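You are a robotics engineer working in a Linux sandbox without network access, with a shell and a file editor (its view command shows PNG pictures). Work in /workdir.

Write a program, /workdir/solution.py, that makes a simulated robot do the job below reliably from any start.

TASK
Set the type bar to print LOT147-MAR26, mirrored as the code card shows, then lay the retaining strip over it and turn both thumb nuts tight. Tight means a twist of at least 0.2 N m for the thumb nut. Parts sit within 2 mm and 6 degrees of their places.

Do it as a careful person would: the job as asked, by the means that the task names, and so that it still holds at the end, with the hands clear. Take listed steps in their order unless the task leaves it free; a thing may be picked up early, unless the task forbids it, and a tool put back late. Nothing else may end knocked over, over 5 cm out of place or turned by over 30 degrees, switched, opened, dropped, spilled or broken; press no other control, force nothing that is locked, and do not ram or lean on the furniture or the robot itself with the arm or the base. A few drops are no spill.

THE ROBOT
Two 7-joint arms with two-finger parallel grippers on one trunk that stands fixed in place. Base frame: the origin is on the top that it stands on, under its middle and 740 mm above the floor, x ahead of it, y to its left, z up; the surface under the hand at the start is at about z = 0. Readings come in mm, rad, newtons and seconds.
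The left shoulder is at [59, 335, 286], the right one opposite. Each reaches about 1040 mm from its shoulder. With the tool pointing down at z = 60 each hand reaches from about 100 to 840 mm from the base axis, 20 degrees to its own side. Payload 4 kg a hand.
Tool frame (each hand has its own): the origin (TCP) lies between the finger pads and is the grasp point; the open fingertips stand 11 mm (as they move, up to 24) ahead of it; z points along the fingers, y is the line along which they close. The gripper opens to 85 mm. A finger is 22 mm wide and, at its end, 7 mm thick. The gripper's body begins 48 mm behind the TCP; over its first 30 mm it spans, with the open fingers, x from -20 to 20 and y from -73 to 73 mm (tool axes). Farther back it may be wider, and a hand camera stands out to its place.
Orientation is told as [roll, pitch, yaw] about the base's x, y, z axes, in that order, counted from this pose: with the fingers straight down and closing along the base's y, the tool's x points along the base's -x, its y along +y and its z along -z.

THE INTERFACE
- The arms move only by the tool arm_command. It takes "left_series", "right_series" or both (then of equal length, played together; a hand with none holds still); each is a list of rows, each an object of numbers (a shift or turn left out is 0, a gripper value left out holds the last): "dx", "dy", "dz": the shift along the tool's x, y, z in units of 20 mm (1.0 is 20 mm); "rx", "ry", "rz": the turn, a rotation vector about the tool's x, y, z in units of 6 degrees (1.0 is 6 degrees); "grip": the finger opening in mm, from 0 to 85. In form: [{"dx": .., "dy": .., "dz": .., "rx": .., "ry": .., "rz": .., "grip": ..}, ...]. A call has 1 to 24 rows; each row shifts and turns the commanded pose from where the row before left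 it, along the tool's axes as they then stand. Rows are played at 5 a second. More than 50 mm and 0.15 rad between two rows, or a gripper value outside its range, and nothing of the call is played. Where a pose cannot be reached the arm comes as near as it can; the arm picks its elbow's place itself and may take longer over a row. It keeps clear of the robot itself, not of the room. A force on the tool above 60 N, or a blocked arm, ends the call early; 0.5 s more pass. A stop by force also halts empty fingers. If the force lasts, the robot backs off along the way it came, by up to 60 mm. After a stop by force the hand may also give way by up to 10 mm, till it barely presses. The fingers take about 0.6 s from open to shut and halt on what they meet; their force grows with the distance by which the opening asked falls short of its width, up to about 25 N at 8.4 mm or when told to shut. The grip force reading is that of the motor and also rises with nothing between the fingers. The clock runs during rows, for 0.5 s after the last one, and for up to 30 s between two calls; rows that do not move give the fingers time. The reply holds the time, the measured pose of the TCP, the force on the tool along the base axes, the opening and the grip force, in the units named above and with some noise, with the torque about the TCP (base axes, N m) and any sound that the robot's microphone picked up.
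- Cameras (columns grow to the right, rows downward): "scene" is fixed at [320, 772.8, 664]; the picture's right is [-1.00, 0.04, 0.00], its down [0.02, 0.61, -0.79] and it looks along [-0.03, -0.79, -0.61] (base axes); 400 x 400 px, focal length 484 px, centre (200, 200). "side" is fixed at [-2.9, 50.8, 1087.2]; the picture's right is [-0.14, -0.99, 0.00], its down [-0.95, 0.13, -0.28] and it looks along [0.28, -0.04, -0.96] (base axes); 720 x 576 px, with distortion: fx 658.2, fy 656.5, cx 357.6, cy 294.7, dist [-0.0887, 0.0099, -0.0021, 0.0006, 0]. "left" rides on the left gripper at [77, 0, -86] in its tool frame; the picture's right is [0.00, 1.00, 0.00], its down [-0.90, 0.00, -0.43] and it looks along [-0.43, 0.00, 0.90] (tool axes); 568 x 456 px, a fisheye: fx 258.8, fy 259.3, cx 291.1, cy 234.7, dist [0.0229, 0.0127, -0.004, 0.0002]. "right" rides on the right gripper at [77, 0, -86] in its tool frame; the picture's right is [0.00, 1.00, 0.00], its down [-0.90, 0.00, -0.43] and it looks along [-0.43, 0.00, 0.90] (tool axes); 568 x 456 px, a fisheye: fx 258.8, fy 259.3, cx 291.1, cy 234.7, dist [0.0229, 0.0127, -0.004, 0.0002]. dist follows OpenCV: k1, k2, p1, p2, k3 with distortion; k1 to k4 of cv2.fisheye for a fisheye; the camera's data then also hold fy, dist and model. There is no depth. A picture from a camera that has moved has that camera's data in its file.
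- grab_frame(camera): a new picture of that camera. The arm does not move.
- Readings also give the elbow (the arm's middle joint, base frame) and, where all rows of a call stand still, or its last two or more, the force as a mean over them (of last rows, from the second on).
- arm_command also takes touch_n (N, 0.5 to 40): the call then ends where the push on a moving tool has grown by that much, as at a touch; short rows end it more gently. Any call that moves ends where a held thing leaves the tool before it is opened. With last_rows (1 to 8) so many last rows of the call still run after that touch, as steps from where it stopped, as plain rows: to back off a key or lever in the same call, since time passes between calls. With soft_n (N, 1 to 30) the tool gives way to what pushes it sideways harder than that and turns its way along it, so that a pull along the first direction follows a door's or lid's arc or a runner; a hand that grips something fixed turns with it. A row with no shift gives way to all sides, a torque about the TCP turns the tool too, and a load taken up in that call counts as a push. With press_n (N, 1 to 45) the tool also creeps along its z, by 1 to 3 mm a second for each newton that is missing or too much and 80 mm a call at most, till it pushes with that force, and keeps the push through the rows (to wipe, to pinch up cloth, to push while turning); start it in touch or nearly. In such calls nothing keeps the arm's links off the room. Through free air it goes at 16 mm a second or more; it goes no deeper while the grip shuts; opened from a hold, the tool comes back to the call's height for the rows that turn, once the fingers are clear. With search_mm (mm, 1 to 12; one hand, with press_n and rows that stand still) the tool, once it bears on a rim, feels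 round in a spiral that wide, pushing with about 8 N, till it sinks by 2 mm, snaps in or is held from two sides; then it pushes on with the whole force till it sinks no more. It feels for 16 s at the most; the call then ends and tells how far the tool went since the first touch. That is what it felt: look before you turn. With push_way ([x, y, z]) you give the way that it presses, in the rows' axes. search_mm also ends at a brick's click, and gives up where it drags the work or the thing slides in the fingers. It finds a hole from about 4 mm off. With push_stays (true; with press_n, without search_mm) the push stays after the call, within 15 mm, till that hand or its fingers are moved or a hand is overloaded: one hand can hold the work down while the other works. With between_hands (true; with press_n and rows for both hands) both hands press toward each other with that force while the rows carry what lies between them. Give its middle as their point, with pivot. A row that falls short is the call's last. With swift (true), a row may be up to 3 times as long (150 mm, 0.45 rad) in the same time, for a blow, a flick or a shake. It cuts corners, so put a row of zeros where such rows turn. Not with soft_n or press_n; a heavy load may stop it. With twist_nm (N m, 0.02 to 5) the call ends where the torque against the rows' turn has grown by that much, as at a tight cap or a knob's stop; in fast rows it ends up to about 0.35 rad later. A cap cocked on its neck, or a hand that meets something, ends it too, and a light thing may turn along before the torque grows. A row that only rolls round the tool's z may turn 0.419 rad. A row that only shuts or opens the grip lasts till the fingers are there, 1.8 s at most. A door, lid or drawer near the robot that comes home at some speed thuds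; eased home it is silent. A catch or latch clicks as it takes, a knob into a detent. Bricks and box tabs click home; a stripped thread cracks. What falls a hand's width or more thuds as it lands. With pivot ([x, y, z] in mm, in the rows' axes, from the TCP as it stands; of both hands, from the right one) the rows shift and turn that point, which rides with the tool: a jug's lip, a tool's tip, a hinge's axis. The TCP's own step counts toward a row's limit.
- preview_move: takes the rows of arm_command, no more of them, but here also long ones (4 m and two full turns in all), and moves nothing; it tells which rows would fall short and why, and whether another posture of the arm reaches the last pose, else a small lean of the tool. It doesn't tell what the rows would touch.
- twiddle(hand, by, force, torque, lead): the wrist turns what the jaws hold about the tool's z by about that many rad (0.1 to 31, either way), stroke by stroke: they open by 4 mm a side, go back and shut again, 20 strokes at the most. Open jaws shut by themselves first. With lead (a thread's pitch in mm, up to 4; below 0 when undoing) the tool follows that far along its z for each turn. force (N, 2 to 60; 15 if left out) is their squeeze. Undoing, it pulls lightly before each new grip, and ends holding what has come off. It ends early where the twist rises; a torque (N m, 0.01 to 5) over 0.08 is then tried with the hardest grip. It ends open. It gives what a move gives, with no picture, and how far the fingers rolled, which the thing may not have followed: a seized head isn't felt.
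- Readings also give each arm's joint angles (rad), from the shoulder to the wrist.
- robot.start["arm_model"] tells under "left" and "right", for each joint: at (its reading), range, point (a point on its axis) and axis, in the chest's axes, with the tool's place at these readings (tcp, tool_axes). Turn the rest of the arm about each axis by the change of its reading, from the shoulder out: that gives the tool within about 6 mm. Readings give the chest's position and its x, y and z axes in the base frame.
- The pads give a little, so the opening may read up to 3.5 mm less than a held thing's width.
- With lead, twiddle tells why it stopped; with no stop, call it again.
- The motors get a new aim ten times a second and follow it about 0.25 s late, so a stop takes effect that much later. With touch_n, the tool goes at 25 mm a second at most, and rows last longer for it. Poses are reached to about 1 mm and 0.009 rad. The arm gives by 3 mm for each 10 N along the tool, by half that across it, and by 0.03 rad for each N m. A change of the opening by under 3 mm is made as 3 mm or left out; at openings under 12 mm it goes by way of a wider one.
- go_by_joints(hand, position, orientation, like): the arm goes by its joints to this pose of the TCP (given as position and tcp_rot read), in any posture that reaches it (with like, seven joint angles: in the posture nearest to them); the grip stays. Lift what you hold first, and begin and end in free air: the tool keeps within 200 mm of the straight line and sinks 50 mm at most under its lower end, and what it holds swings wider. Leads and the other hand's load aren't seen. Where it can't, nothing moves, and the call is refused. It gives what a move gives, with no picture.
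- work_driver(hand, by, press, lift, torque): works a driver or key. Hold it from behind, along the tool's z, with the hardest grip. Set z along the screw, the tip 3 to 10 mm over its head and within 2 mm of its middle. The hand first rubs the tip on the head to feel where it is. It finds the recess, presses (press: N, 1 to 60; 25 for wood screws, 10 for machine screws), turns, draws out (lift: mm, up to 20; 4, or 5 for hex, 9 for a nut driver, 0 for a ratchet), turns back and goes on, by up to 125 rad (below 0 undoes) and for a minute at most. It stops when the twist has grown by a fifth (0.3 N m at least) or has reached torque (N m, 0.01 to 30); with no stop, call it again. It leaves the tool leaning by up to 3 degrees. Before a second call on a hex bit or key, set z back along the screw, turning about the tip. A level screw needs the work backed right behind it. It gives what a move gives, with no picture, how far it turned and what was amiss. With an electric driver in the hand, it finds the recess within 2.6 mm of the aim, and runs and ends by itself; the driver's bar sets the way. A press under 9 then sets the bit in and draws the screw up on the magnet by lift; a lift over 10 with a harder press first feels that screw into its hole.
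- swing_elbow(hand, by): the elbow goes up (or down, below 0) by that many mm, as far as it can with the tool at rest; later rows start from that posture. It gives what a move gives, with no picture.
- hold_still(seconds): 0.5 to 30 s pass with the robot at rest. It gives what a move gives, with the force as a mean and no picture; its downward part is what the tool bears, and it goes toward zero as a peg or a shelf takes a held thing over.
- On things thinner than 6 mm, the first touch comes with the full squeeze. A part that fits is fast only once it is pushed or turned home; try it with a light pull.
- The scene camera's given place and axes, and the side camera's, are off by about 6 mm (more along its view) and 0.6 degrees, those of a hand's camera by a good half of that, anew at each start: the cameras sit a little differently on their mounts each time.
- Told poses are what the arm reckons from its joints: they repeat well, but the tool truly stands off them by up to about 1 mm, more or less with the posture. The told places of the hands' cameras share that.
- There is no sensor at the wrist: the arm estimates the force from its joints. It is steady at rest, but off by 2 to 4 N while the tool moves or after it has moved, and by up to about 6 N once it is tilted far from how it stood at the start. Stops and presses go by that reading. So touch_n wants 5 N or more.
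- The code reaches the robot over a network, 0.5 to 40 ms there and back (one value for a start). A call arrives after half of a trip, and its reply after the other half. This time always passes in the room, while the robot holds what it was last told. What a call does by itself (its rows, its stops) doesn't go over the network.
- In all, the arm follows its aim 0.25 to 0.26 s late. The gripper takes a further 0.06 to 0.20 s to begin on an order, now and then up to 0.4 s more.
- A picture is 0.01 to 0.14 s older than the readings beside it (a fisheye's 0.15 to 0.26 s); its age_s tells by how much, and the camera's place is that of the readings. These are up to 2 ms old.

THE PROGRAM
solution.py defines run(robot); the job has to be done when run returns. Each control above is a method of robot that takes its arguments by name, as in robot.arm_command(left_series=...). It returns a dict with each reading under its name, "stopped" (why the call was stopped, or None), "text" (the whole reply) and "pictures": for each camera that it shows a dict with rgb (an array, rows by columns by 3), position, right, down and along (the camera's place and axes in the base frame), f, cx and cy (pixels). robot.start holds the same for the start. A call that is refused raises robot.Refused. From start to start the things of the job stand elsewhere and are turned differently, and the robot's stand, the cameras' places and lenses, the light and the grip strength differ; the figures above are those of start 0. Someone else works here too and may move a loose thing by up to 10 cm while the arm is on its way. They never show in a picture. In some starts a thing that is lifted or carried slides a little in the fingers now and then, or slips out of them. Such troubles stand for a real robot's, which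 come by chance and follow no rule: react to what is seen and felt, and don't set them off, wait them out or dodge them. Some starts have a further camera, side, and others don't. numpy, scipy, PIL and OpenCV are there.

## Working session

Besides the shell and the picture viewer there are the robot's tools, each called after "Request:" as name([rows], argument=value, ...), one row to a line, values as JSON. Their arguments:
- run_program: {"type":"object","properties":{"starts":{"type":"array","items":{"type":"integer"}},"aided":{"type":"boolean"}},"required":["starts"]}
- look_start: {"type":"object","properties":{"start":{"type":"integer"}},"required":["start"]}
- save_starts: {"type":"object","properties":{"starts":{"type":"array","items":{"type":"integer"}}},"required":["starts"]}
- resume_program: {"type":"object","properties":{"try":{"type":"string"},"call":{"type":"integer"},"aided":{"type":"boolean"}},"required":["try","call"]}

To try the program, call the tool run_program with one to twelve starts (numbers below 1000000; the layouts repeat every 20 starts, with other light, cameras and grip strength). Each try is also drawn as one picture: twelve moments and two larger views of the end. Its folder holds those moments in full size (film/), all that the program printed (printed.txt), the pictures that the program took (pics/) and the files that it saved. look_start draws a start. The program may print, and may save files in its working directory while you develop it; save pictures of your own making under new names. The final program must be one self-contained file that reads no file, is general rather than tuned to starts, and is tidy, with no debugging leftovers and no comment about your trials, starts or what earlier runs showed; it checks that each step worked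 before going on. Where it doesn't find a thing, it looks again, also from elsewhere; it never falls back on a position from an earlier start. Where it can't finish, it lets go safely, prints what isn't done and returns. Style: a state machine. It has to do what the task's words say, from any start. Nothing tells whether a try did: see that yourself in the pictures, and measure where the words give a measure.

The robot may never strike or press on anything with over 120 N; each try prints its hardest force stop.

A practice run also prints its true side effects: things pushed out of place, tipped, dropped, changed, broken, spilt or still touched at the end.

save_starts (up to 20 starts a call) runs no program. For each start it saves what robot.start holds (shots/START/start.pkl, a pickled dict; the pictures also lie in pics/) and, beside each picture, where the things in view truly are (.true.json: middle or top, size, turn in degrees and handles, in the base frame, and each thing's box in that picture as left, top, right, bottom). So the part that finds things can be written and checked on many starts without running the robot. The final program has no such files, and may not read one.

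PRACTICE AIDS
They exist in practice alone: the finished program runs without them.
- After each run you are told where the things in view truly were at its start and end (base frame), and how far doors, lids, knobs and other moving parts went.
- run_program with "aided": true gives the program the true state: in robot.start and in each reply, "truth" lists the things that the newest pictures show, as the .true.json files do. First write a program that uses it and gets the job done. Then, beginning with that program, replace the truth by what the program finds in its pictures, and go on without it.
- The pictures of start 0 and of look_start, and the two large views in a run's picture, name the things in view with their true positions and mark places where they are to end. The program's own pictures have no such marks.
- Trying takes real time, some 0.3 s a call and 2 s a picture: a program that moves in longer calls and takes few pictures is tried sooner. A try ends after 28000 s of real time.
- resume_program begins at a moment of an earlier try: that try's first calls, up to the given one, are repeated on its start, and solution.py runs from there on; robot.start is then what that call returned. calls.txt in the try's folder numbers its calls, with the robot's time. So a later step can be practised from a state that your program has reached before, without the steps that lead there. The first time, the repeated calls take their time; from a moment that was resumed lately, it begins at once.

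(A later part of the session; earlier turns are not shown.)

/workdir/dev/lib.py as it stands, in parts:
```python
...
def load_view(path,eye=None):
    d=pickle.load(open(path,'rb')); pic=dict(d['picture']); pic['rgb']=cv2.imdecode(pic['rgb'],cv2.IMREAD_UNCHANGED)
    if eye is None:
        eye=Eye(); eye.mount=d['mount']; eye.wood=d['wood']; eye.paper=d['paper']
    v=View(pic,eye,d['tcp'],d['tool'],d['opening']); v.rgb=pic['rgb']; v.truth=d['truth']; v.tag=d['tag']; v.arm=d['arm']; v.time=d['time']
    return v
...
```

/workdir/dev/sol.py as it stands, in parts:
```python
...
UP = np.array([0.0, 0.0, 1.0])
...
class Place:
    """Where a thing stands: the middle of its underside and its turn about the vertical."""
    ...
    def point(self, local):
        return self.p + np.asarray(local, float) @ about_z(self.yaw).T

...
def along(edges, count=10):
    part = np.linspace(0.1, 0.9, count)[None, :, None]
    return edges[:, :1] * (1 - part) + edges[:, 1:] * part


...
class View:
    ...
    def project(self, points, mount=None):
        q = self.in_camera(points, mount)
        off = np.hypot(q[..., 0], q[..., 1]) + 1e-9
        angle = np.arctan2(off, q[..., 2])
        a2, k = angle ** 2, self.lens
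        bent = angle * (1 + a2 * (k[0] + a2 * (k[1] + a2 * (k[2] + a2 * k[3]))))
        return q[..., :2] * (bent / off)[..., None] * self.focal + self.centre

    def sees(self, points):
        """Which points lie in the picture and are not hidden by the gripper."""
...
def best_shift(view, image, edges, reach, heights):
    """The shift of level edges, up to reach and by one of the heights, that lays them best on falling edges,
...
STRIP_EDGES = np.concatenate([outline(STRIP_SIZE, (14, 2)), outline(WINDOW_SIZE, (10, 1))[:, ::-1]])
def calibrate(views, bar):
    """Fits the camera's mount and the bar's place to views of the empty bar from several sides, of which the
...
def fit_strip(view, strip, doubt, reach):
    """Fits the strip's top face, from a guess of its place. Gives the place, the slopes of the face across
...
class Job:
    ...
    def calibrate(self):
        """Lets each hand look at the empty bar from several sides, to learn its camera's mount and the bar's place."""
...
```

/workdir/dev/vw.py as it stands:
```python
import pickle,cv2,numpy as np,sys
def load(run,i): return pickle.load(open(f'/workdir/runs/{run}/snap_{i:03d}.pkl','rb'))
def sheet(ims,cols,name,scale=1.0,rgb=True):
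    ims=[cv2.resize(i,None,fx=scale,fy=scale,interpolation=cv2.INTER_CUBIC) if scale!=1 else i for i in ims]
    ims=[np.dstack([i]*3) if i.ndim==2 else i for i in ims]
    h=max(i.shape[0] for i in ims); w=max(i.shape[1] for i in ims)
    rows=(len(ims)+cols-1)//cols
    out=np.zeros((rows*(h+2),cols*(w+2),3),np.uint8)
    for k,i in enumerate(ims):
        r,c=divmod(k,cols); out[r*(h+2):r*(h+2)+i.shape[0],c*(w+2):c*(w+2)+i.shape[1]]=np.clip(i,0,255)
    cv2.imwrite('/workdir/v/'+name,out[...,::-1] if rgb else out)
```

```bash
cd /workdir; grep -n "strip" runs/014_start48/log.txt | head -1; sed -n '/check_seat:slug 6/,$p' runs/014_start48/log.txt | cut -c1-330 | head -80
```

```text
1:3 v2 t28 c6 l survey: bar [262.0, -100.0, 0.0]@-90.6 strip [439.4, -98.6, 12.0]@-91.2 nuts ['[218.5, -334.5, 0.0]@-90.6', '[376.0, -15.0, 0.0]@-90.6'] specks 15
238 v63 t413 c0 l check_seat:slug 6 [264.3, -7.0, 22.0]@-89.0 true [([265.0, -7.0, 39.0], -90.0, 0)] off [0.16, -0.23, 0.0]
242 v64 t417 c1 l find_part:retaining strip [444.5, -107.0, 12.0]@-90.0 true [([445.0, -100.0, 16.0], -90.0, 0), ([445.0, -100.0, 6.0], -90.0, 0)]
246 v66 t423 c0 l pick_up:retaining strip [445.6, -107.0, 36.6]@90.0 final True w 42.0
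250 v66 t426 c0 l carry:retaining strip [265.0, -100.3, 90.6]@89.9 in hand [1.0, 0.16, 0.02] 0.2 true [([265.0, -93.0, 70.0], -90.0, 0), ([445.0, -100.0, 6.0], -90.0, 0)]
      call 254 arm_command l [265.7, -99.6, 77.8] F [-1.4, -0.1, 0.5] w 42.0 stopped in row 6 (left hand): TOUCH  
      call 255 arm_command l [267.2, -100.2, 77.0] F [-7.1, 2.9, 8.0] w 42.0  {'the left tool went since the first touch': [1.4, -0.1, -0.7]} 
   !! Trouble('the retaining strip did not go in')
252 v67 t446 c0 l put_in:retaining strip 
255 v67 t448 c0 l recover:retaining strip 
      call 259 arm_command l [457.1, -100.9, 35.9] F [-0.6, -1.8, -0.7] w 42.0 stopped in row 3 (left hand): TOUCH  
257 v67 t454 c0 l set_down:retaining strip 
261 v67 t458 c0 l find_part:retaining strip [456.4, -102.0, 12.0]@-90.7 true [([457.0, -94.0, 16.0], -91.0, 0), ([445.0, -100.0, 6.0], -90.0, 0)]
265 v69 t464 c0 l pick_up:retaining strip [457.5, -102.0, 36.6]@89.3 final True w 42.0
269 v69 t466 c0 l carry:retaining strip [265.4, -99.3, 90.4]@89.9 in hand [0.99, 0.23, -0.03] 0.1 true [([265.0, -92.0, 70.0], -90.0, 0), ([445.0, -100.0, 6.0], -90.0, 0)]
      call 273 arm_command l [265.6, -99.4, 77.3] F [-0.5, -1.1, 0.8] w 42.0 stopped in row 7 (left hand): TOUCH  
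      call 274 arm_command l [267.1, -100.2, 76.6] F [-4.8, 3.1, 6.5] w 42.0  {'the left tool went since the first touch': [1.6, -0.3, -0.6]} 
   !! Trouble('the retaining strip did not go in')
271 v70 t487 c0 l put_in:retaining strip 
274 v70 t489 c0 l recover:retaining strip 
      call 278 arm_command l [456.6, -99.6, 35.5] F [-1.3, -0.7, 3.5] w 42.0 stopped in row 3 (left hand): TOUCH  
276 v70 t494 c0 l set_down:retaining strip 
280 v70 t499 c1 l find_part:retaining strip [456.0, -98.9, 12.0]@-89.8 true [([457.0, -92.0, 16.0], -90.0, 0), ([445.0, -100.0, 6.0], -90.0, 0)]
284 v72 t505 c0 l pick_up:retaining strip [457.1, -98.9, 36.6]@90.2 final True w 42.0
288 v72 t508 c0 l carry:retaining strip [265.7, -100.6, 90.4]@90.1 in hand [0.9, 0.07, 0.09] 0.2 true [([266.0, -93.0, 69.0], -90.0, 0), ([445.0, -100.0, 6.0], -90.0, 0)]
      call 292 arm_command l [265.5, -100.1, 78.4] F [0.1, -1.3, 1.9] w 42.0 stopped in row 6 (left hand): TOUCH  
      call 293 arm_command l [262.0, -102.7, 73.7] F [3.6, -8.2, 6.5] w 42.0  {'the left tool went since the first touch': [-3.5, -2.4, -4.4]} 
   !! Trouble('the retaining strip did not go in')
290 v73 t528 c0 l put_in:retaining strip 
293 v73 t530 c0 l recover:retaining strip 
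      call 297 arm_command l [454.5, -96.5, 36.8] F [0.2, -1.7, 1.4] w 42.0 stopped in row 3 (left hand): TOUCH  
295 v73 t536 c0 l set_down:retaining strip 
299 v73 t540 c0 l find_part:retaining strip [454.0, -96.3, 12.0]@-89.9 true [([455.0, -89.0, 16.0], -90.0, 0), ([445.0, -100.0, 6.0], -90.0, 0)]
303 v75 t546 c0 l pick_up:retaining strip [455.1, -96.3, 36.6]@90.1 final True w 42.0
307 v75 t549 c0 l carry:retaining strip [264.6, -99.7, 90.2]@90.2 in hand [2.03, -0.12, 0.05] 0.1 true [([265.0, -93.0, 69.0], -90.0, 0), ([445.0, -100.0, 6.0], -90.0, 0)]
      call 311 arm_command l [264.7, -98.6, 78.2] F [0.3, 0.3, 2.0] w 42.0 stopped in row 6 (left hand): TOUCH  
      call 312 arm_command l [267.0, -97.7, 77.4] F [-4.8, 2.2, 4.8] w 42.0  {'the left tool went since the first touch': [1.9, 0.7, -0.7]} 
   !! Trouble('the retaining strip did not go in')
309 v76 t569 c0 l put_in:retaining strip 
312 v76 t571 c0 l recover:retaining strip 
      call 316 arm_command l [454.7, -98.6, 36.3] F [-1.1, -0.9, 1.6] w 42.0 stopped in row 3 (left hand): TOUCH  
314 v76 t576 c0 l set_down:retaining strip 
318 v76 t581 c1 l find_part:retaining strip [454.3, -98.6, 12.0]@-90.0 true [([455.0, -91.0, 16.0], -90.0, 0), ([445.0, -100.0, 6.0], -90.0, 0)]
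322 v78 t587 c0 l pick_up:retaining strip [455.4, -98.6, 36.6]@90.0 final True w 42.0
326 v78 t589 c0 l carry:retaining strip [265.1, -100.2, 90.3]@90.0 in hand [1.05, 0.08, 0.02] 0.1 true [([265.0, -93.0, 70.0], -90.0, 0), ([445.0, -100.0, 6.0], -90.0, 0)]
      call 330 arm_command l [265.3, -99.2, 77.6] F [-1.3, -0.1, 0.7] w 42.0 stopped in row 6 (left hand): TOUCH  
      call 331 arm_command l [267.0, -98.7, 77.0] F [-4.2, 2.1, 7.7] w 42.0  {'the left tool went since the first touch': [1.8, 0.6, -0.7]} 
   !! Trouble('the retaining strip did not go in')
328 v79 t610 c0 l put_in:retaining strip 
331 v79 t611 c0 l recover:retaining strip 
      call 335 arm_command l [456.5, -98.4, 35.8] F [-1.4, -0.8, 1.9] w 42.0 stopped in row 3 (left hand): TOUCH  
333 v79 t617 c0 l set_down:retaining strip 
337 v79 t621 c0 l find_part:retaining strip [456.1, -98.1, 12.0]@-89.9 true [([457.0, -91.0, 16.0], -90.0, 0), ([445.0, -100.0, 6.0], -90.0, 0)]
341 v81 t628 c0 l pick_up:retaining strip [457.1, -98.1, 36.6]@90.1 final True w 42.0
345 v81 t630 c0 l carry:retaining strip [265.3, -100.1, 90.9]@90.4 in hand [-6.06, -0.26, 0.08] -0.2 true [([265.0, -93.0, 70.0], -90.0, 0), ([445.0, -100.0, 6.0], -90.0, 0)]
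      call 349 arm_command l [265.1, -106.7, 59.3] F [-1.2, -2.0, 0.2] w 42.0 stopped in row 15 (left hand): TOUCH  
347 v82 t635 c0 l put_in:retaining strip 
349 v82 t638 c0 l check_seat:retaining strip [264.6, -100.8, 34.1]@-89.8 true [([265.0, -100.0, 38.0], -90.0, 0), ([445.0, -100.0, 6.0], -90.0, 0)] off [0.57, -0.54, 0.06]
      call 356 arm_command l [225.4, -338.4, 74.6] F [-1.3, 0.6, 1.5] w 44.5   ('q', [1.309, 1.15, -0.066, 0.661, 0.066, 1.333, -0.3], [165.1, -38.9, 458.0])
353 v83 t642 c1 l find_part:right thumb nut [223.5, -339.4, 0.0]@-90.0 true [([377.0, -14.0, 6.0], -122.0, 0), ([225.0, -339.0, 6.0], 21.0, 0)]
      call 358 arm_command l [224.6, -339.1, 42.1] F [-0.2, -1.4, 0.9] w 44.5   ('q', [1.311, 1.183, -0.065, 0.691, 0.066, 1.269, -0.312], [166.1, -45.0, 444.9])
      call 359 arm_command l [224.0, -338.2, 26.0] F [-0.1, -1.0, 1.2] w 44.5   ('q', [1.311, 1.201, -0.065, 0.707, 0.066, 1.237, -0.312], [165.7, -47.0, 438.9])
      call 360 arm_command l [224.0, -338.2, 26.1] F [-0.2, -1.1, 1.1] w 25.5   ('q', [1.311, 1.201, -0.065, 0.707, 0.066, 1.237, -0.312], [165.7, -47.0, 438.9])
      call 361 arm_command l [224.2, -338.6, 74.7] F [-0.4, -1.1, -0.3] w 25.5   ('q', [1.311, 1.15, -0.066, 0.66, 0.066, 1.333, -0.311], [163.8, -40.1, 457.9])
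357 v85 t649 c0 l pick_up:right thumb nut [224.4, -338.9, 26.6]@120.0 final True w 25.5
361 v85 t651 c0 l carry:right thumb nut [264.5, -222.8, 92.1]@125.1 in hand [-0.6, -0.46, -0.0] -0.0 true [([377.0, -14.0, 6.0], -122.0, 0), ([265.0, -223.0, 72.0], 26.0, 0)]
363 v86 t654 c0 l put_in:right thumb nut 
      call 403 twiddle l [265.1, -224.3, 67.4] F [0.7, -0.5, -0.3] w 38.4 the twist at the wrist rose to the torque asked for {'fingers rolled': 0.017, 'strokes': 2} 
365 v86 t808 c0 l run_down:right thumb nut 
409 v86 t812 c1 l find_part:left thumb nut [375.8, -14.1, 0.0]@-90.0 true [([377.0, -14.0, 6.0], -122.0, 0), ([265.0, -224.0, 48.0], -2.0, 0)]
413 v88 t819 c0 l pick_up:left thumb nut [376.7, -13.6, 26.6]@120.0 final True w 25.5
417 v88 t821 c0 l carry:left thumb nut [265.2, 23.8, 92.3]@124.9 in hand [-1.05, -0.35, 0.0] 0.0 true [([265.0, 24.0, 72.0], -117.0, 1), ([265.0, -224.0, 48.0], -2.0, 0)]
      call 421 arm_command l [265.1, 22.9, 74.6] F [-0.1, 0.1, 1.1] w 25.5 stopped in row 5 (left hand): TOUCH  
419 v89 t824 c0 l put_in:left thumb nut 
      call 459 twiddle l [265.4, 22.7, 68.1] F [-0.6, -0.3, -0.6] w 39.5 the twist at the wrist rose to the torque asked for {'fingers rolled': 0.035, 'strokes': 2} 
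421 v89 t976 c0 l run_down:left thumb nut 
465 v89 t981 c0 l finish: 
```

```bash
cd /workdir/dev; cat > t6.py <<'E'
from lib import *
ims=[]
for run,ns in (('014_start48',(64,65,66,81)),):
  for n in ns:
    v=load_view(f'/workdir/runs/{run}/view_{n:03d}.pkl')
    t=[t for t in v.truth if 'strip' in t['name']][0]
    print(n,v.tag,t['centre'],t['yaw'])
    P=Place(np.array(t['centre'])+[0,0,4.],t['yaw'])
    im=v.rgb.copy()
    pts=along(P.point(STRIP_EDGES)); u=v.sees(pts).all(axis=1)
    for e,ok in zip(v.project(pts),u):
        for q in e[::3]: cv2.circle(im,tuple(np.round(q).astype(int)),0,(255,0,0) if ok else (255,255,0),-1)
    ims.append(im)
sheet(ims,2,'a.png')
E
python t6.py; python - <<'E'
import pickle,numpy as np
R=pickle.load(open('/tmp/faces.pkl','rb'))
T=[r for r in R if r[2] and r[7] and not r[3]]; F=[r for r in R if not r[2] and r[7]]
print(len(T),len(F))
for i,n in ((5,'match'),(6,'margin'),(8,'ink'),(9,'even'),(10,'tone')):
    print(n,np.round(np.percentile([r[i] for r in T],[0,0.5,2,10,50,90,100]),2),np.round(np.percentile([r[i] for r in F],[0,10,50,90,98,100]),2))
for r in sorted(F,key=lambda r:-r[5])[:40]: print(r[0][14:],r[1],r[3],*np.round([r[4],r[5],r[6],r[8],r[9],r[10]],2),np.round(r[11]))
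E
```

```text
64 find_part:retaining strip [445.0, -100.0, 16.0] -90.0
65 find_part:retaining strip [445.0, -100.0, 16.0] -90.0
66 carry:retaining strip [265.0, -93.0, 70.0] -90.0
81 carry:retaining strip [265.0, -93.0, 70.0] -90.0
431 940
match [0.77 0.81 0.84 0.89 0.95 0.97 0.98] [0.7  0.72 0.8  0.93 0.97 0.98]
margin [0.01 0.02 0.05 0.08 0.2  0.3  0.35] [0.   0.01 0.07 0.17 0.26 0.27]
ink [0.06 0.07 0.09 0.12 0.19 0.24 0.33] [0.02 0.16 0.41 0.84 0.89 0.94]
even [0.59 0.61 0.65 0.72 0.86 0.95 0.99] [0.04 0.45 0.73 0.95 0.98 0.99]
tone [0.44 0.53 0.62 0.69 0.81 0.87 0.97] [-1.17  0.17  0.79  1.17  2.92  4.03]
014_start48/view_014.pkl 3 False 44.64 0.98 0.23 0.25 0.94 0.95 [287.  96.  37.]
014_start42/view_014.pkl 3 False 44.36 0.97 0.23 0.21 0.93 0.82 [330. 159.  37.]
014_start42/view_044.pkl 3 False 73.83 0.97 0.24 0.22 0.92 0.81 [330. 159.  37.]
014_start41/view_080.pkl 3 False 104.96 0.97 0.25 0.22 0.89 0.89 [304. 142.  37.]
014_start48/view_044.pkl 3 False 73.98 0.97 0.24 0.25 0.91 0.94 [287.  97.  37.]
014_start41/view_014.pkl 3 False 43.66 0.97 0.24 0.21 0.91 0.87 [304. 142.  37.]
014_start42/view_033.pkl 5 False 57.84 0.97 0.22 0.12 0.92 0.76 [ 429. -346.   37.]
014_start41/view_046.pkl 3 False 72.18 0.97 0.25 0.2 0.89 0.85 [304. 142.  37.]
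014_start41/view_034.pkl 5 False 59.42 0.97 0.22 0.16 0.89 0.83 [ 330. -420.   37.]
014_start41/view_099.pkl 3 False 105.16 0.97 0.25 0.23 0.92 0.89 [304. 142.  37.]
014_start41/view_117.pkl 3 False 105.02 0.97 0.24 0.22 0.9 0.89 [304. 142.  37.]
014_start43/view_046.pkl 3 False 71.65 0.97 0.24 0.17 0.88 0.83 [364. 148.  37.]
013_start42/view_014.pkl 3 False 44.46 0.97 0.24 0.23 0.94 0.85 [330. 159.  37.]
014_start43/view_014.pkl 3 False 44.77 0.97 0.24 0.15 0.87 0.83 [365. 148.  37.]
014_start41/view_030.pkl 3 False 57.75 0.97 0.27 0.2 0.9 0.84 [304. 142.  37.]
014_start42/view_028.pkl 3 False 58.62 0.97 0.26 0.23 0.94 0.8 [329. 158.  37.]
014_start41/view_023.pkl - False 5.52 0.97 0.09 0.17 0.91 0.89 [ 253. -202.   37.]
014_start41/view_126.pkl 3 False 105.35 0.97 0.24 0.22 0.92 0.89 [304. 142.  37.]
014_start41/view_071.pkl 3 False 105.18 0.97 0.24 0.22 0.9 0.89 [304. 142.  37.]
014_start48/view_037.pkl 3 False 73.89 0.97 0.25 0.19 0.9 0.91 [287.  97.  37.]
014_start41/view_090.pkl 3 False 105.2 0.97 0.26 0.22 0.91 0.88 [304. 142.  37.]
014_start41/view_107.pkl 3 False 105.21 0.97 0.25 0.22 0.91 0.88 [304. 142.  37.]
014_start41/view_062.pkl 3 False 105.0 0.97 0.25 0.22 0.88 0.88 [304. 142.  37.]
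014_start48/view_028.pkl 3 False 59.07 0.97 0.26 0.25 0.89 0.95 [287.  96.  37.]
014_start41/view_047.pkl 3 False 72.11 0.96 0.25 0.19 0.89 0.83 [304. 142.  37.]
014_start42/view_037.pkl 3 False 73.55 0.96 0.24 0.21 0.91 0.84 [330. 159.  37.]
014_start42/view_053.pkl 5 False 87.97 0.96 0.23 0.18 0.87 0.73 [ 429. -346.   37.]
014_start43/view_039.pkl 3 False 71.52 0.96 0.25 0.13 0.85 0.81 [364. 148.  37.]
014_start43/view_028.pkl 3 False 56.84 0.96 0.27 0.18 0.84 0.86 [364. 148.  37.]
013_start42/view_028.pkl 3 False 58.66 0.96 0.26 0.22 0.93 0.8 [329. 159.  37.]
014_start43/view_032.pkl 5 False 59.14 0.96 0.22 0.15 0.78 0.76 [ 302. -323.   37.]
014_start43/view_063.pkl 3 False 104.15 0.96 0.26 0.18 0.87 0.84 [364. 148.  37.]
014_start41/view_055.pkl 5 False 58.85 0.96 0.25 0.16 0.91 0.76 [ 330. -420.   37.]
014_start41/view_070.pkl 5 False 58.99 0.96 0.24 0.17 0.88 0.78 [ 330. -421.   37.]
014_start41/view_015.pkl 5 False 45.47 0.96 0.23 0.17 0.91 0.79 [ 330. -421.   37.]
014_start41/view_039.pkl 3 False 72.09 0.96 0.26 0.17 0.87 0.85 [304. 142.  37.]
014_start42/view_057.pkl 5 False 105.05 0.96 0.21 0.08 0.85 0.83 [ 429. -346.   37.]
014_start42/view_045.pkl 3 False 73.8 0.96 0.26 0.21 0.92 0.76 [330. 159.  37.]
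014_start41/view_111.pkl - True 18.47 0.96 0.16 0.23 0.76 0.54 [ 271. -182.   37.]
014_start43/view_055.pkl 5 False 87.95 0.96 0.23 0.15 0.73 0.63 [ 302. -323.   37.]
```

View /workdir/v/a.png

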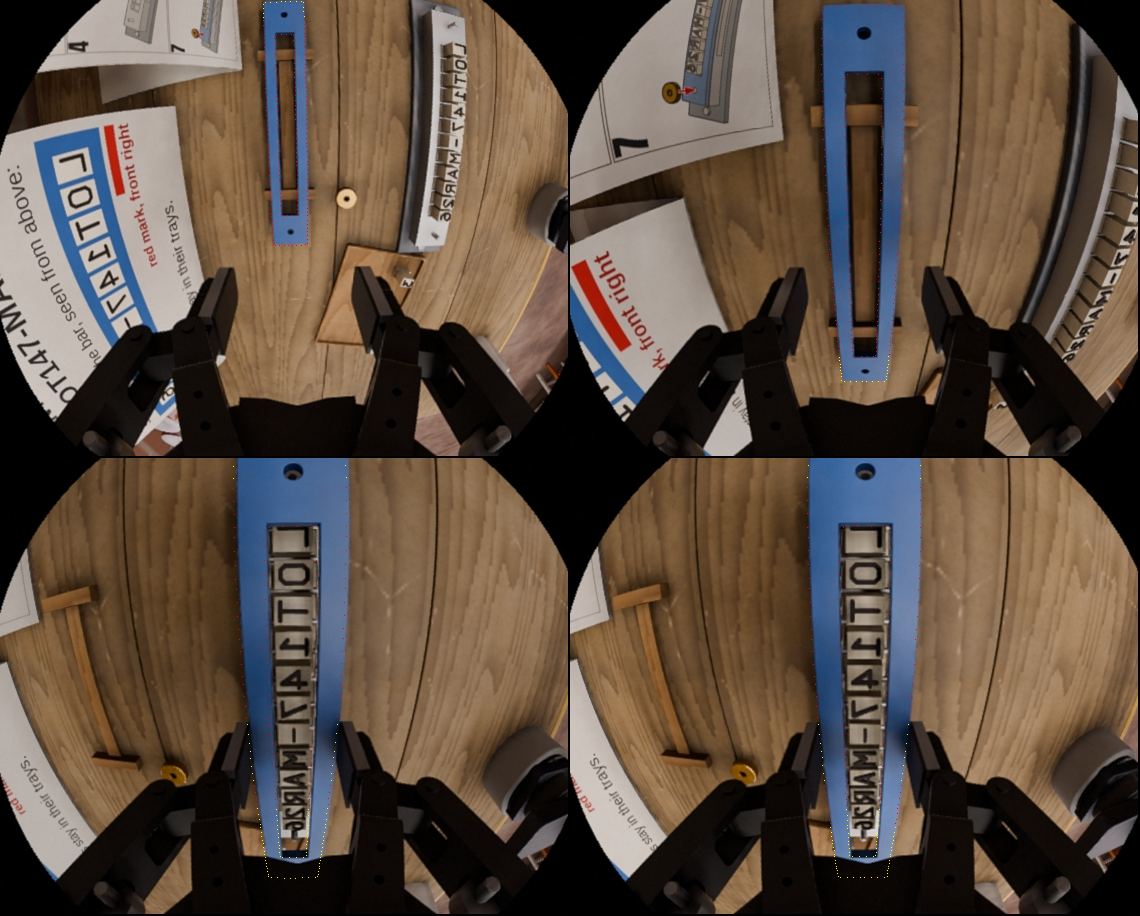

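```bash
cd /workdir/dev; cat > t6.py <<'E'
from lib import *
ims=[]
for run,ns in (('014_start48',(64,65,66)),('014_start43',(65,))):
  for n in ns:
    v=load_view(f'/workdir/runs/{run}/view_{n:03d}.pkl')
    t=[t for t in v.truth if 'strip' in t['name']][0]
    print(n,v.tag,t['centre'],t['yaw'])
    P=Place(np.array(t['centre'])-[0,0,4.],t['yaw'])
    blue = np.clip(v.tone, 1.0, None) * np.float32(30)
    print(best_shift(v,blue,P.point(STRIP_EDGES+8*UP),8,[0]))
    f=fit_strip(v,P,(3, 3, 0.1, 2, 0.1, 0.1), 5); print(f)
    ims.append(cv2.cvtColor(np.clip(blue*1.5,0,255).astype(np.uint8),cv2.COLOR_GRAY2RGB))
sheet(ims,2,'a.png')
E
python t6.py
```

```text
64 find_part:retaining strip [445.0, -100.0, 16.0] -90.0
(array([ 0., -1.,  0.]), np.float32(227.23755))
(Place(p=array([ 444.77241918, -102.16524582,   12.00746372]), yaw=np.float64(-89.9640331862401)), array([-0.00041168, -0.00475561]), np.float64(0.7))
65 find_part:retaining strip [445.0, -100.0, 16.0] -90.0
(array([-1., -7.,  0.]), np.float32(241.30362))
(Place(p=array([ 444.52397163, -100.51946957,   12.02853563]), yaw=np.float64(-89.97769561726147)), array([-0.00597735, -0.04260533]), np.float64(0.6304347826086957))
66 carry:retaining strip [265.0, -93.0, 70.0] -90.0
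(array([-1.,  0.,  0.]), np.float32(178.14343))
(Place(p=array([263.7593271 , -92.75925899,  65.97760606]), yaw=np.float64(-89.91653004229225)), array([0.00966458, 0.01783415]), np.float64(0.7586206896551724))
65 check_seat:slug 6 [395.0, -50.0, 16.0] -90.0
(array([-1., -1.,  0.]), np.float32(114.98339))
(Place(p=array([395.93150453, -50.56103658,  11.99908892]), yaw=np.float64(-90.04366716042692)), array([-0.02111512,  0.00583956]), np.float64(0.47058823529411764))
```

View /workdir/v/a.png

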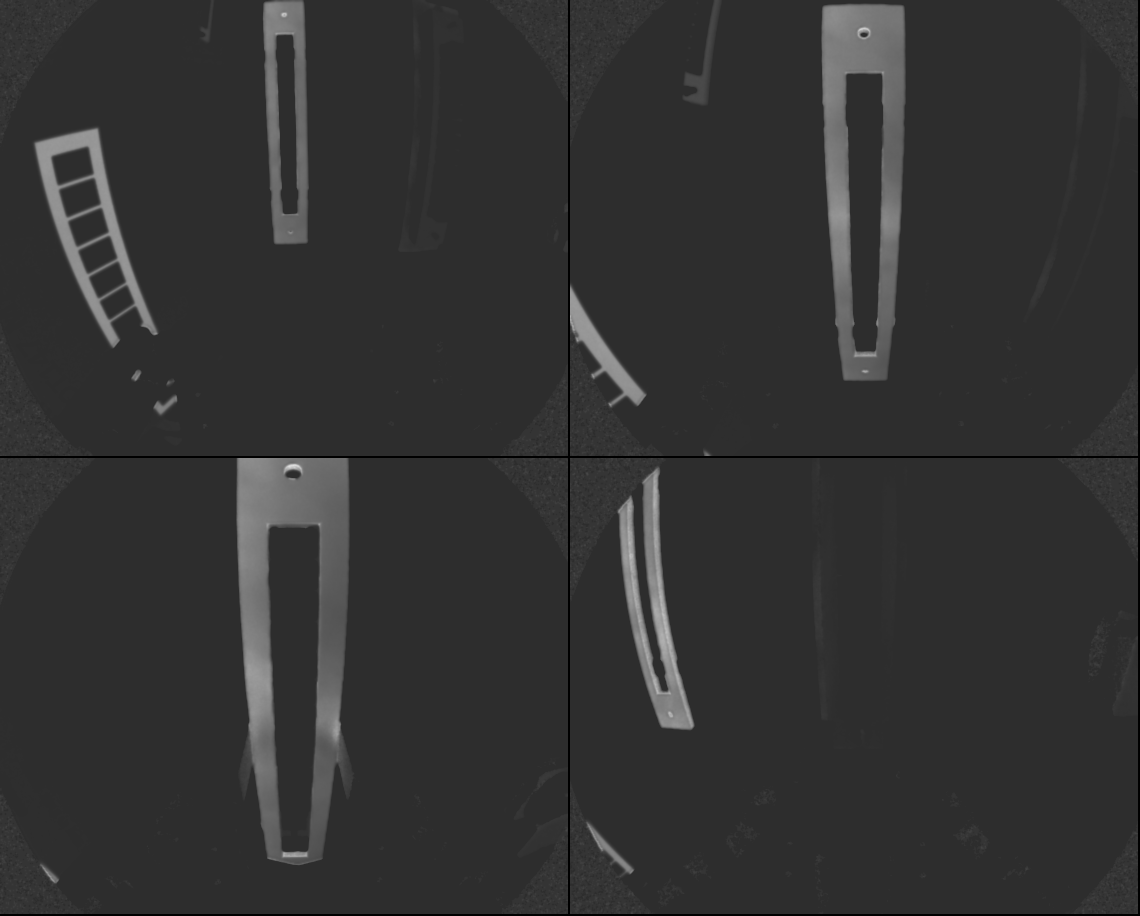

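```bash
cd /workdir; sed -n '/check_seat:slug 6/,$p' runs/014_start43/log.txt | cut -c1-260 | head -60; grep -h "in hand" runs/014_start4[123]/log.txt | sed 's/.*carry://' | cut -c1-150 | awk '{print}' | head -50
```

```text
252 v65 t448 c0 l check_seat:slug 6 [216.3, 43.9, 22.0]@-89.6 true [([215.0, 43.0, 39.0], -90.0, 0)] off [-0.22, -0.39, 0.0]
256 v66 t453 c1 l find_part:retaining strip [396.8, -56.4, 12.0]@-90.1 true [([395.0, -50.0, 16.0], -90.0, 0), ([395.0, -50.0, 6.0], -90.0, 0)]
260 v68 t460 c0 l pick_up:retaining strip [395.5, -56.4, 36.6]@89.9 final True w 41.9
264 v68 t462 c0 l carry:retaining strip [215.4, -49.5, 90.1]@89.6 in hand [0.05, 0.08, -0.01] 0.4 true [([215.0, -43.0, 70.0], -90.0, 0), ([395.0, -50.0, 6.0], -90.0, 0)]
      call 268 arm_command l [215.8, -49.7, 77.6] F [-1.3, 1.3, 2.1] w 41.9 stopped in row 6 (left hand): TOUCH  
      call 269 arm_command l [214.9, -47.0, 76.9] F [-2.1, -1.7, 8.1] w 41.9  {'the left tool went since the first touch': [-0.8, 2.7, -0.4]} 
   !! Trouble('the retaining strip did not go in')
266 v69 t482 c0 l put_in:retaining strip 
269 v69 t484 c0 l recover:retaining strip 
      call 273 arm_command l [405.5, -48.5, 36.1] F [0.7, -1.7, 3.8] w 41.9 stopped in row 3 (left hand): TOUCH  
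271 v69 t490 c0 l set_down:retaining strip 
275 v69 t494 c1 l find_part:retaining strip [406.9, -40.9, 12.0]@-90.3 true [([405.0, -42.0, 16.0], -90.0, 0), ([395.0, -50.0, 6.0], -90.0, 0)]
279 v71 t500 c0 l pick_up:retaining strip [405.7, -40.9, 36.6]@89.7 final True w 41.9
283 v71 t503 c0 l carry:retaining strip [215.8, -48.9, 91.2]@89.7 in hand [0.29, 0.34, -0.01] 0.1 true [([216.0, -50.0, 71.0], -90.0, 0), ([395.0, -50.0, 6.0], -90.0, 0)]
      call 287 arm_command l [215.5, -48.8, 58.9] F [1.3, -2.4, 1.6] w 41.9 stopped in row 15 (left hand): TOUCH  
285 v72 t508 c0 l put_in:retaining strip 
287 v72 t512 c0 l check_seat:retaining strip [217.4, -49.4, 34.0]@-90.3 true [([215.0, -50.0, 38.0], -90.0, 0), ([395.0, -50.0, 6.0], -90.0, 0)] off [0.81, -0.13, 0.02]
291 v73 t516 c1 l find_part:right thumb nut [294.2, -75.2, 0.0]@-90.0 true [([150.0, 49.0, 6.0], 151.0, 0), ([293.0, -76.0, 6.0], -159.0, 0)]
295 v75 t522 c0 l pick_up:right thumb nut [293.1, -75.8, 26.6]@120.0 final True w 25.7
299 v75 t524 c0 l carry:right thumb nut [215.6, -173.5, 92.1]@124.7 in hand [0.06, -0.5, -0.0] 0.0 true [([150.0, 49.0, 6.0], 151.0, 0), ([216.0, -174.0, 72.0], -155.0, 1)]
      call 303 arm_command l [214.7, -173.6, 74.7] F [1.2, -1.1, 2.8] w 25.7 stopped in row 5 (left hand): TOUCH  
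301 v76 t527 c0 l put_in:right thumb nut 
      call 341 twiddle l [215.2, -174.4, 68.5] F [-0.6, -0.5, 1.8] w 39.3 the twist at the wrist rose to the torque asked for {'fingers rolled': 0.332, 'strokes': 2} 
303 v76 t681 c0 l run_down:right thumb nut 
347 v76 t686 c1 l find_part:left thumb nut [151.8, 48.9, 0.0]@-90.0 true [([150.0, 49.0, 6.0], 151.0, 0), ([215.0, -174.0, 48.0], 169.0, 0)]
   !! Trouble('the fingers did not close on the left thumb nut')
351 v78 t692 c0 l pick_up:left thumb nut [151.2, 47.8, 26.6]@150.0 final True w 0.0
354 v78 t694 c0 l recover:left thumb nut 
356 v78 t710 c6 r survey:left thumb nut bar [215.8, -49.6, 0.0]@-90.0 strip [217.4, -49.4, 34.0]@-90.3 nuts ['[294.2, -75.2, 0.0]@-90.0', '[83.5, 78.0, 0.0]@-90.0'] specks 4
365 v82 t710 c0 r calibrate:left thumb nut [('left', [1.16, -0.34, -1.16, -0.23, 0.26, -0.21], '[216.59, -49.22, 0.0]@-90.08'), ('right', [0.22, -3.61, -8.43, 0.15, 0.06, -0.01], '[215.84, -49.64, 0.0]@-90.00')]
365 v82 t724 c1 r find_part:left thumb nut [82.3, 77.3, 0.0]@-90.0 true [([82.0, 77.0, 6.0], 153.0, 0), ([215.0, -174.0, 48.0], 169.0, 0)]
369 v84 t736 c0 r pick_up:left thumb nut [85.4, 81.7, 28.6]@225.0t-15 final False w 26.1
      call 376 arm_command r [318.7, 75.0, 28.8] F [0.2, 1.6, -0.9] w 26.1 stopped in row 7 (right hand): TOUCH  
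374 v84 t744 c0 r set_down:left thumb nut 
378 v84 t749 c1 r find_part:left thumb nut [315.6, 72.1, 0.0]@-90.0 true [([315.0, 72.0, 6.0], 153.0, 0), ([215.0, -174.0, 48.0], 169.0, 0)]
382 v86 t755 c0 r pick_up:left thumb nut [314.8, 71.6, 26.6]@300.0 final True w 25.7
386 v86 t757 c0 r carry:left thumb nut [215.0, 73.1, 92.7]@305.0 in hand [-0.44, -0.01, -0.0] 0.0 true [([215.0, 73.0, 72.0], 158.0, 0), ([215.0, -174.0, 48.0], 169.0, 0)]
      call 390 arm_command r [215.1, 73.9, 75.1] F [-0.6, 0.5, -0.9] w 25.7 stopped in row 5 (right hand): TOUCH  
388 v87 t761 c0 r put_in:left thumb nut 
      call 428 twiddle r [215.3, 73.7, 67.8] F [-0.3, 1.4, -2.0] w 38.9 the twist at the wrist rose to the torque asked for {'fingers rolled': 0.0, 'strokes': 2} 
390 v87 t912 c0 r run_down:left thumb nut 
434 v87 t917 c0 r finish: 
slug L [265.3, -190.2, 105.6]@89.9 in hand [-0.67, -0.23, -0.01] 0.0 true [([265.0, -193.0, 83.0], -90.0, 0)]
slug O [265.7, -172.8, 106.2]@269.6 in hand [-0.07, 0.6, 0.0] 0.0 true [([266.0, -176.0, 83.0], -90.0, 0)]
slug T [265.3, -155.4, 106.3]@90.0 in hand [-1.75, -0.96, 0.01] 0.0 true [([266.0, -157.0, 83.0], -90.0, 0)]
slug 1 [265.0, -138.7, 105.7]@89.9 in hand [0.65, 0.08, -0.02] -0.0 true [([265.0, -144.0, 83.0], -90.0, 0)]
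slug 4 [265.6, -122.5, 106.0]@90.0 in hand [0.2, -0.47, 0.01] 0.0 true [([265.0, -126.0, 83.0], -91.0, 0)]
slug 7 [263.8, -104.1, 105.9]@89.6 in hand [0.54, -0.16, 0.0] 0.0 true [([264.0, -108.0, 83.0], -90.0, 0)]
slug - [265.1, -88.1, 105.1]@90.0 in hand [0.34, 0.24, 0.01] -0.0 true [([266.0, -92.0, 82.0], -90.0, 1)]
slug M [265.0, -71.3, 105.3]@89.9 in hand [0.24, 0.24, 0.01] -0.0 true [([265.0, -74.0, 82.0], -90.0, 0)]
slug A [264.6, -53.7, 105.7]@90.0 in hand [-0.3, -0.16, -0.02] -0.0 true [([265.0, -57.0, 83.0], -90.0, 0)]
slug L [264.7, -141.4, 105.5]@270.2 in hand [-0.1, -0.65, 0.01] -0.0 true [([265.0, -144.0, 83.0], -90.0, 0)]
slug O [265.7, -123.3, 105.6]@269.9 in hand [-0.63, -0.0, 0.01] 0.0 true [([266.0, -126.0, 83.0], -90.0, 0)]
slug T [264.3, -107.1, 105.6]@90.2 in hand [2.04, 0.43, 0.01] -0.0 true [([265.0, -111.0, 82.0], -90.0, 1)]
slug 1 [265.2, -90.5, 106.1]@90.1 in hand [-0.33, 0.2, -0.01] -0.0 true [([265.0, -93.0, 83.0], -90.0, 0)]
slug 4 [265.2, -72.7, 106.8]@270.1 in hand [-0.24, -0.04, 0.01] -0.0 true [([265.0, -76.0, 84.0], -90.0, 0)]
slug 7 [264.5, -56.0, 106.1]@90.0 in hand [-0.08, -0.01, -0.01] -0.0 true [([265.0, -58.0, 83.0], -89.0, 0)]
slug - [264.7, -39.4, 106.0]@90.1 in hand [0.64, -0.07, 0.0] -0.0 true [([265.0, -43.0, 83.0], -89.0, 1)]
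slug M [264.9, -21.8, 105.9]@89.8 in hand [-0.2, 0.05, 0.0] -0.0 true [([265.0, -24.0, 83.0], -90.0, 0)]
slug A [266.0, -4.9, 105.6]@89.9 in hand [-0.0, -0.04, -0.01] 0.0 true [([266.0, -8.0, 83.0], -90.0, 0)]
slug R [265.7, 12.3, 105.9]@270.0 in hand [0.27, 0.04, -0.0] -0.0 true [([265.0, 9.0, 83.0], -91.0, 0)]
slug 2 [266.5, 29.9, 106.2]@269.9 in hand [0.18, 0.2, 0.01] 0.0 true [([266.0, 27.0, 83.0], -89.0, 0)]
slug 6 [264.4, 46.0, 107.0]@90.1 in hand [0.01, 0.04, -0.01] 0.0 true [([264.0, 43.0, 84.0], -90.0, 0)]
retaining strip [265.1, -50.2, 90.7]@89.6 in hand [-6.64, 0.35, 0.03] 0.2 true [([265.0, -43.0, 69.0], -90.0, 0), ([445.0, -50.0, 6.0], -90.0, 0)]
right thumb nut [264.7, -174.3, 92.7]@125.0 in hand [-1.17, 0.14, 0.0] -0.0 true [([185.0, -247.0, 6.0], -26.0, 0), ([265.0, -174.0, 73.0], 172.0, 2)]
left thumb nut [264.1, 73.5, 92.4]@125.0 in hand [-0.56, 0.1, 0.0] 0.0 true [([264.0, 74.0, 72.0], -21.0, 0), ([265.0, -174.0, 48.0], 152.0, 0)]
slug L [216.3, -139.6, 106.6]@89.9 in hand [-1.65, -0.96, -0.0] -0.0 true [([216.0, -142.0, 84.0], -90.0, 0)]
slug O [216.3, -123.3, 105.8]@90.0 in hand [0.68, -0.32, 0.01] 0.0 true [([216.0, -127.0, 83.0], -91.0, 0)]
slug T [215.0, -105.9, 105.7]@89.8 in hand [-0.53, -0.24, 0.0] -0.0 true [([215.0, -109.0, 83.0], -91.0, 0)]
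slug 1 [214.4, -88.7, 106.2]@89.7 in hand [-1.05, -0.07, -0.0] -0.0 true [([214.0, -92.0, 84.0], -90.0, 0)]
slug 4 [215.6, -72.3, 106.3]@270.0 in hand [0.45, 0.94, 0.0] 0.0 true [([216.0, -75.0, 83.0], -90.0, 0)]
slug 7 [215.2, -54.9, 106.6]@90.1 in hand [0.16, -0.09, -0.01] 0.0 true [([215.0, -58.0, 83.0], -90.0, 0)]
slug - [215.4, -37.3, 106.4]@89.9 in hand [0.02, 0.2, -0.0] 0.0 true [([215.0, -41.0, 83.0], -90.0, 0)]
slug M [215.1, -21.0, 105.5]@90.0 in hand [-0.13, -0.08, 0.0] 0.0 true [([215.0, -25.0, 83.0], -90.0, 0)]
slug A [215.2, -3.8, 105.4]@90.0 in hand [-0.33, 0.08, 0.0] -0.0 true [([215.0, -7.0, 83.0], -90.0, 0)]
slug R [218.9, 13.8, 105.9]@269.7 in hand [0.9, 0.0, 0.0] 0.0 true [([219.0, 11.0, 83.0], -90.0, 0)]
slug 2 [218.4, 30.3, 105.8]@269.6 in hand [0.65, -0.04, -0.01] -0.0 true [([218.0, 27.0, 82.0], -91.0, 0)]
slug 6 [215.5, 47.3, 105.9]@90.1 in hand [-1.77, 0.08, -0.02] 0.0 true [([215.0, 45.0, 84.0], -90.0, 0)]
retaining strip [215.4, -49.5, 90.1]@89.6 in hand [0.05, 0.08, -0.01] 0.4 true [([215.0, -43.0, 70.0], -90.0, 0), ([395.0, -50.0, 6.0], -90.0, 0)]
retaining strip [215.8, -48.9, 91.2]@89.7 in hand [0.29, 0.34, -0.01] 0.1 true [([216.0, -50.0, 71.0], -90.0, 0), ([395.0, -50.0, 6.0], -90.0, 0)]
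right thumb nut [215.6, -173.5, 92.1]@124.7 in hand [0.06, -0.5, -0.0] 0.0 true [([150.0, 49.0, 6.0], 151.0, 0), ([216.0, -174.0, 72.0], -155.0, 1)]
left thumb nut [215.0, 73.1, 92.7]@305.0 in hand [-0.44, -0.01, -0.0] 0.0 true [([215.0, 73.0, 72.0], 158.0, 0), ([215.0, -174.0, 48.0], 169.0, 0)]
```

```bash
cd /workdir; sed -n '/check_seat:slug M/,/check_seat:slug 6/p' runs/014_start43/log.txt | cut -c1-260; grep -c "since the first touch" runs/014_start4*/log.txt; grep -h "go_by_joints" runs/014*/log.txt | head
```

```text
183 v49 t331 c0 l check_seat:slug M [216.3, -24.0, 22.0]@-90.1 true [([215.0, -24.0, 39.0], -90.0, 0)] off [-1.02, -0.19, 0.0]
187 v50 t336 c0 l find_part:slug A [311.4, 269.2, 4.0]@297.1 true [([310.0, 268.0, 21.0], -63.0, 0)]
191 v52 t342 c0 l pick_up:slug A [308.8, 271.2, 43.9]@117.1 final True w 18.2
195 v52 t346 c0 l carry:slug A [215.2, -3.8, 105.4]@90.0 in hand [-0.33, 0.08, 0.0] -0.0 true [([215.0, -7.0, 83.0], -90.0, 0)]
      call 199 arm_command l [215.6, -4.1, 61.7] F [0.6, -0.3, 2.0] w 18.2 stopped in row 10 (left hand): TOUCH  
197 v53 t350 c0 l put_in:slug A 
199 v53 t353 c0 l check_seat:slug A [217.0, -7.1, 22.0]@-90.1 true [([215.0, -8.0, 39.0], -90.0, 0)] off [0.39, -0.11, 0.0]
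203 v54 t358 c1 l find_part:slug R [274.7, -239.6, 4.0]@113.5 true [([273.0, -240.0, 21.0], 113.0, 0)]
207 v56 t364 c0 l pick_up:slug R [274.6, -242.9, 43.9]@113.5 final True w 18.2
211 v56 t370 c0 l carry:slug R [218.9, 13.8, 105.9]@269.7 in hand [0.9, 0.0, 0.0] 0.0 true [([219.0, 11.0, 83.0], -90.0, 0)]
      call 216 arm_command l [217.7, 12.1, 74.1] F [-0.9, -0.8, -0.4] w 18.2 stopped in row 4 (left hand): TOUCH  
      call 217 arm_command l [215.4, 12.7, 61.7] F [-2.5, -0.5, 2.3] w 18.2 stopped in row 2 (left hand): it sank and bears again, or is held from two sides; the commanded pose is now the measured one {'the left tool went since the first touch': [-2.2, 0.7, -1
214 v57 t380 c0 l put_in:slug R 
217 v57 t384 c0 l check_seat:slug R [216.6, 10.3, 22.0]@-90.8 true [([215.0, 10.0, 39.0], -90.0, 0)] off [0.22, 0.04, 0.0]
221 v58 t391 c1 l find_part:slug 2 [219.4, -257.5, 4.0]@111.8 true [([218.0, -258.0, 21.0], 111.0, 0)]
225 v60 t397 c0 l pick_up:slug 2 [219.1, -260.9, 43.9]@111.8 final True w 18.2
229 v60 t404 c0 l carry:slug 2 [218.4, 30.3, 105.8]@269.6 in hand [0.65, -0.04, -0.01] -0.0 true [([218.0, 27.0, 82.0], -91.0, 0)]
      call 234 arm_command l [218.5, 29.4, 74.5] F [-0.7, 0.2, 1.2] w 18.2 stopped in row 5 (left hand): TOUCH  
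      call 235 arm_command l [214.6, 29.8, 62.4] F [-1.0, 0.1, 2.7] w 18.2 stopped in row 2 (left hand): it sank and bears again, or is held from two sides; the commanded pose is now the measured one {'the left tool went since the first touch': [-3.8, 0.5, -12
232 v61 t414 c0 l put_in:slug 2 
235 v61 t417 c0 l check_seat:slug 2 [216.2, 27.3, 22.0]@-91.2 true [([215.0, 27.0, 39.0], -90.0, 0)] off [-0.29, 0.3, 0.0]
239 v62 t424 c1 l find_part:slug 6 [382.1, 252.2, 4.0]@298.4 true [([380.0, 251.0, 21.0], -63.0, 0)]
243 v64 t430 c0 l pick_up:slug 6 [379.4, 254.1, 43.9]@118.4 final True w 18.2
247 v64 t433 c0 l carry:slug 6 [215.5, 47.3, 105.9]@90.1 in hand [-1.77, 0.08, -0.02] 0.0 true [([215.0, 45.0, 84.0], -90.0, 0)]
      call 251 arm_command l [215.1, 45.6, 71.4] F [-0.4, 0.6, 0.7] w 18.2 stopped in row 6 (left hand): TOUCH  
      call 252 arm_command l [214.6, 45.6, 61.3] F [-2.2, 0.6, 2.1] w 18.2 stopped in row 2 (left hand): it sank and bears again, or is held from two sides; the commanded pose is now the measured one {'the left tool went since the first touch': [-0.7, -0.2, 0.
249 v65 t445 c0 l put_in:slug 6 
252 v65 t448 c0 l check_seat:slug 6 [216.3, 43.9, 22.0]@-89.6 true [([215.0, 43.0, 39.0], -90.0, 0)] off [-0.22, -0.39, 0.0]
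runs/014_start41/log.txt:4
runs/014_start42/log.txt:5
runs/014_start43/log.txt:9
runs/014_start48/log.txt:11
```

```bash
cd /workdir/dev; grep -h calibrate ../runs/01[34]*/log.txt | grep -v slug | cut -c1-250; cat > t8.py <<'E'
from lib import *
import sol
for run in sys.argv[1:]:
    V=[load_view(f) for f in sorted(glob.glob(f'/workdir/runs/{run}/view_*.pkl'))[:14]]
    V=[v for v in V if v.tag.startswith('calib')]
    t=[t for v in V for t in v.truth if 'bar' in t['name']][0]
    print(run,t['name'],t['centre'],t['yaw'])
    for arm in ('left','right'):
        W=[v for v in V if v.arm==arm]; e=W[0].eye
        for v in W: v.eye=e
        e.mount=np.zeros(6)
        bar=Place(np.array([t['centre'][0]+2,t['centre'][1]-2,0.]),-90.)
        orig=sol.fit_edges
        def spy(*a):
            r=orig(*a); spy.x=r[0]; return r
        sol.fit_edges=spy
        m,p,s=sol.calibrate(W[2:]+W[:2],bar)
        sol.fit_edges=orig
        print(arm,np.round(m*[1,1,1,57.3,57.3,57.3],2),np.round(p.p,2),round(p.yaw,2),round(s,2)); print(np.round(spy.x[9:].reshape(-1,3),2).tolist())
E
python t8.py 014_start41 014_start42 014_start43 014_start48
```

```text
11 v6 t62 c9 r calibrate: [('left', [1.38, 0.51, -5.81, -0.06, 0.02, 0.06], '[264.4, -50.34, 0.0]@-90.04'), ('right', [-1.54, -0.07, -7.18, 0.08, 0.24, 0.18], '[264.86, -50.28, 0.0]@-90.00')]
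11 v6 t65 c6 r calibrate: [('left', [3.03, 3.71, -0.79, -0.02, -0.07, -0.42], '[265.36, -99.49, 0.0]@-90.11'), ('right', [1.36, 1.1, 1.8, 0.42, -0.03, 0.13], '[265.55, -99.55, 0.0]@-90.25')]
12 v6 t65 c6 r calibrate: [('left', [1.12, 0.02, -5.8, -0.18, 0.13, 0.06], '[264.41, -50.42, 0.0]@-89.99'), ('right', [-1.6, 0.04, -7.2, 0.1, 0.24, 0.17], '[264.8, -50.27, 0.0]@-90.00')]
12 v6 t67 c6 r calibrate: [('left', [1.16, -0.34, -1.16, -0.23, 0.26, -0.21], '[216.59, -49.22, 0.0]@-90.08'), ('right', [0.22, -3.61, -8.43, 0.15, 0.06, -0.01], '[215.84, -49.64, 0.0]@-90.00')]
365 v82 t710 c0 r calibrate:left thumb nut [('left', [1.16, -0.34, -1.16, -0.23, 0.26, -0.21], '[216.59, -49.22, 0.0]@-90.08'), ('right', [0.22, -3.61, -8.43, 0.15, 0.06, -0.01], '[215.84, -49.64, 0.0]@-90.00')]
12 v6 t65 c6 r calibrate: [('left', [-0.96, 1.77, 2.08, 0.31, -0.23, 0.34], '[263.99, -100.23, 0.0]@-89.95'), ('right', [1.97, 4.36, 2.62, 0.09, 0.19, 0.14], '[264.05, -100.16, 0.0]@-89.98')]Traceback (most recent call last):
  File "/workdir/dev/t8.py", line 6, in <module>
    t=[t for v in V for t in v.truth if 'bar' in t['name']][0]
      ~~~~~~~~~~~~~~~~~~~~~~~~~~~~~~~~~~~~~~~~~~~~~~~~~~~~~^^^
IndexError: list index out of range
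```

```bash
cd /workdir/dev; python - <<'E'
from lib import *
v=load_view('/workdir/runs/014_start43/view_007.pkl'); print(v.tag,[(t['name'],t['centre']) for t in v.truth])
E
sed -i "s/t=\[t for v in V for t in v.truth if 'bar' in t\['name'\]\]\[0\]/t=[t for v in V for t in v.truth if 'holder' in t['name'] or 'bar' in t['name']][0]/" t8.py
```

```text
calibrate: [('letter l slug', [287.0, -282.0, 21.0]), ('letter o slug', [232.0, -300.0, 21.0]), ('letter t slug', [345.0, 188.0, 21.0]), ('figure one slug', [416.0, 171.0, 21.0]), ('figure four slug', [260.0, -383.0, 21.0]), ('figure seven slug', [327.0, 228.0, 21.0]), ('dash slug', [363.0, 292.0, 21.0]), ('letter m slug', [398.0, 211.0, 21.0]), ('letter a slug', [310.0, 268.0, 21.0]), ('letter r slug', [273.0, -240.0, 21.0]), ('figure two slug', [218.0, -258.0, 21.0]), ('figure six slug', [380.0, 251.0, 21.0]), ('retaining strip', [395.0, -50.0, 16.0]), ('thumb nut', [150.0, 49.0, 6.0]), ('thumb nut', [293.0, -76.0, 6.0]), ('strip rest', [395.0, -50.0, 6.0])]
```

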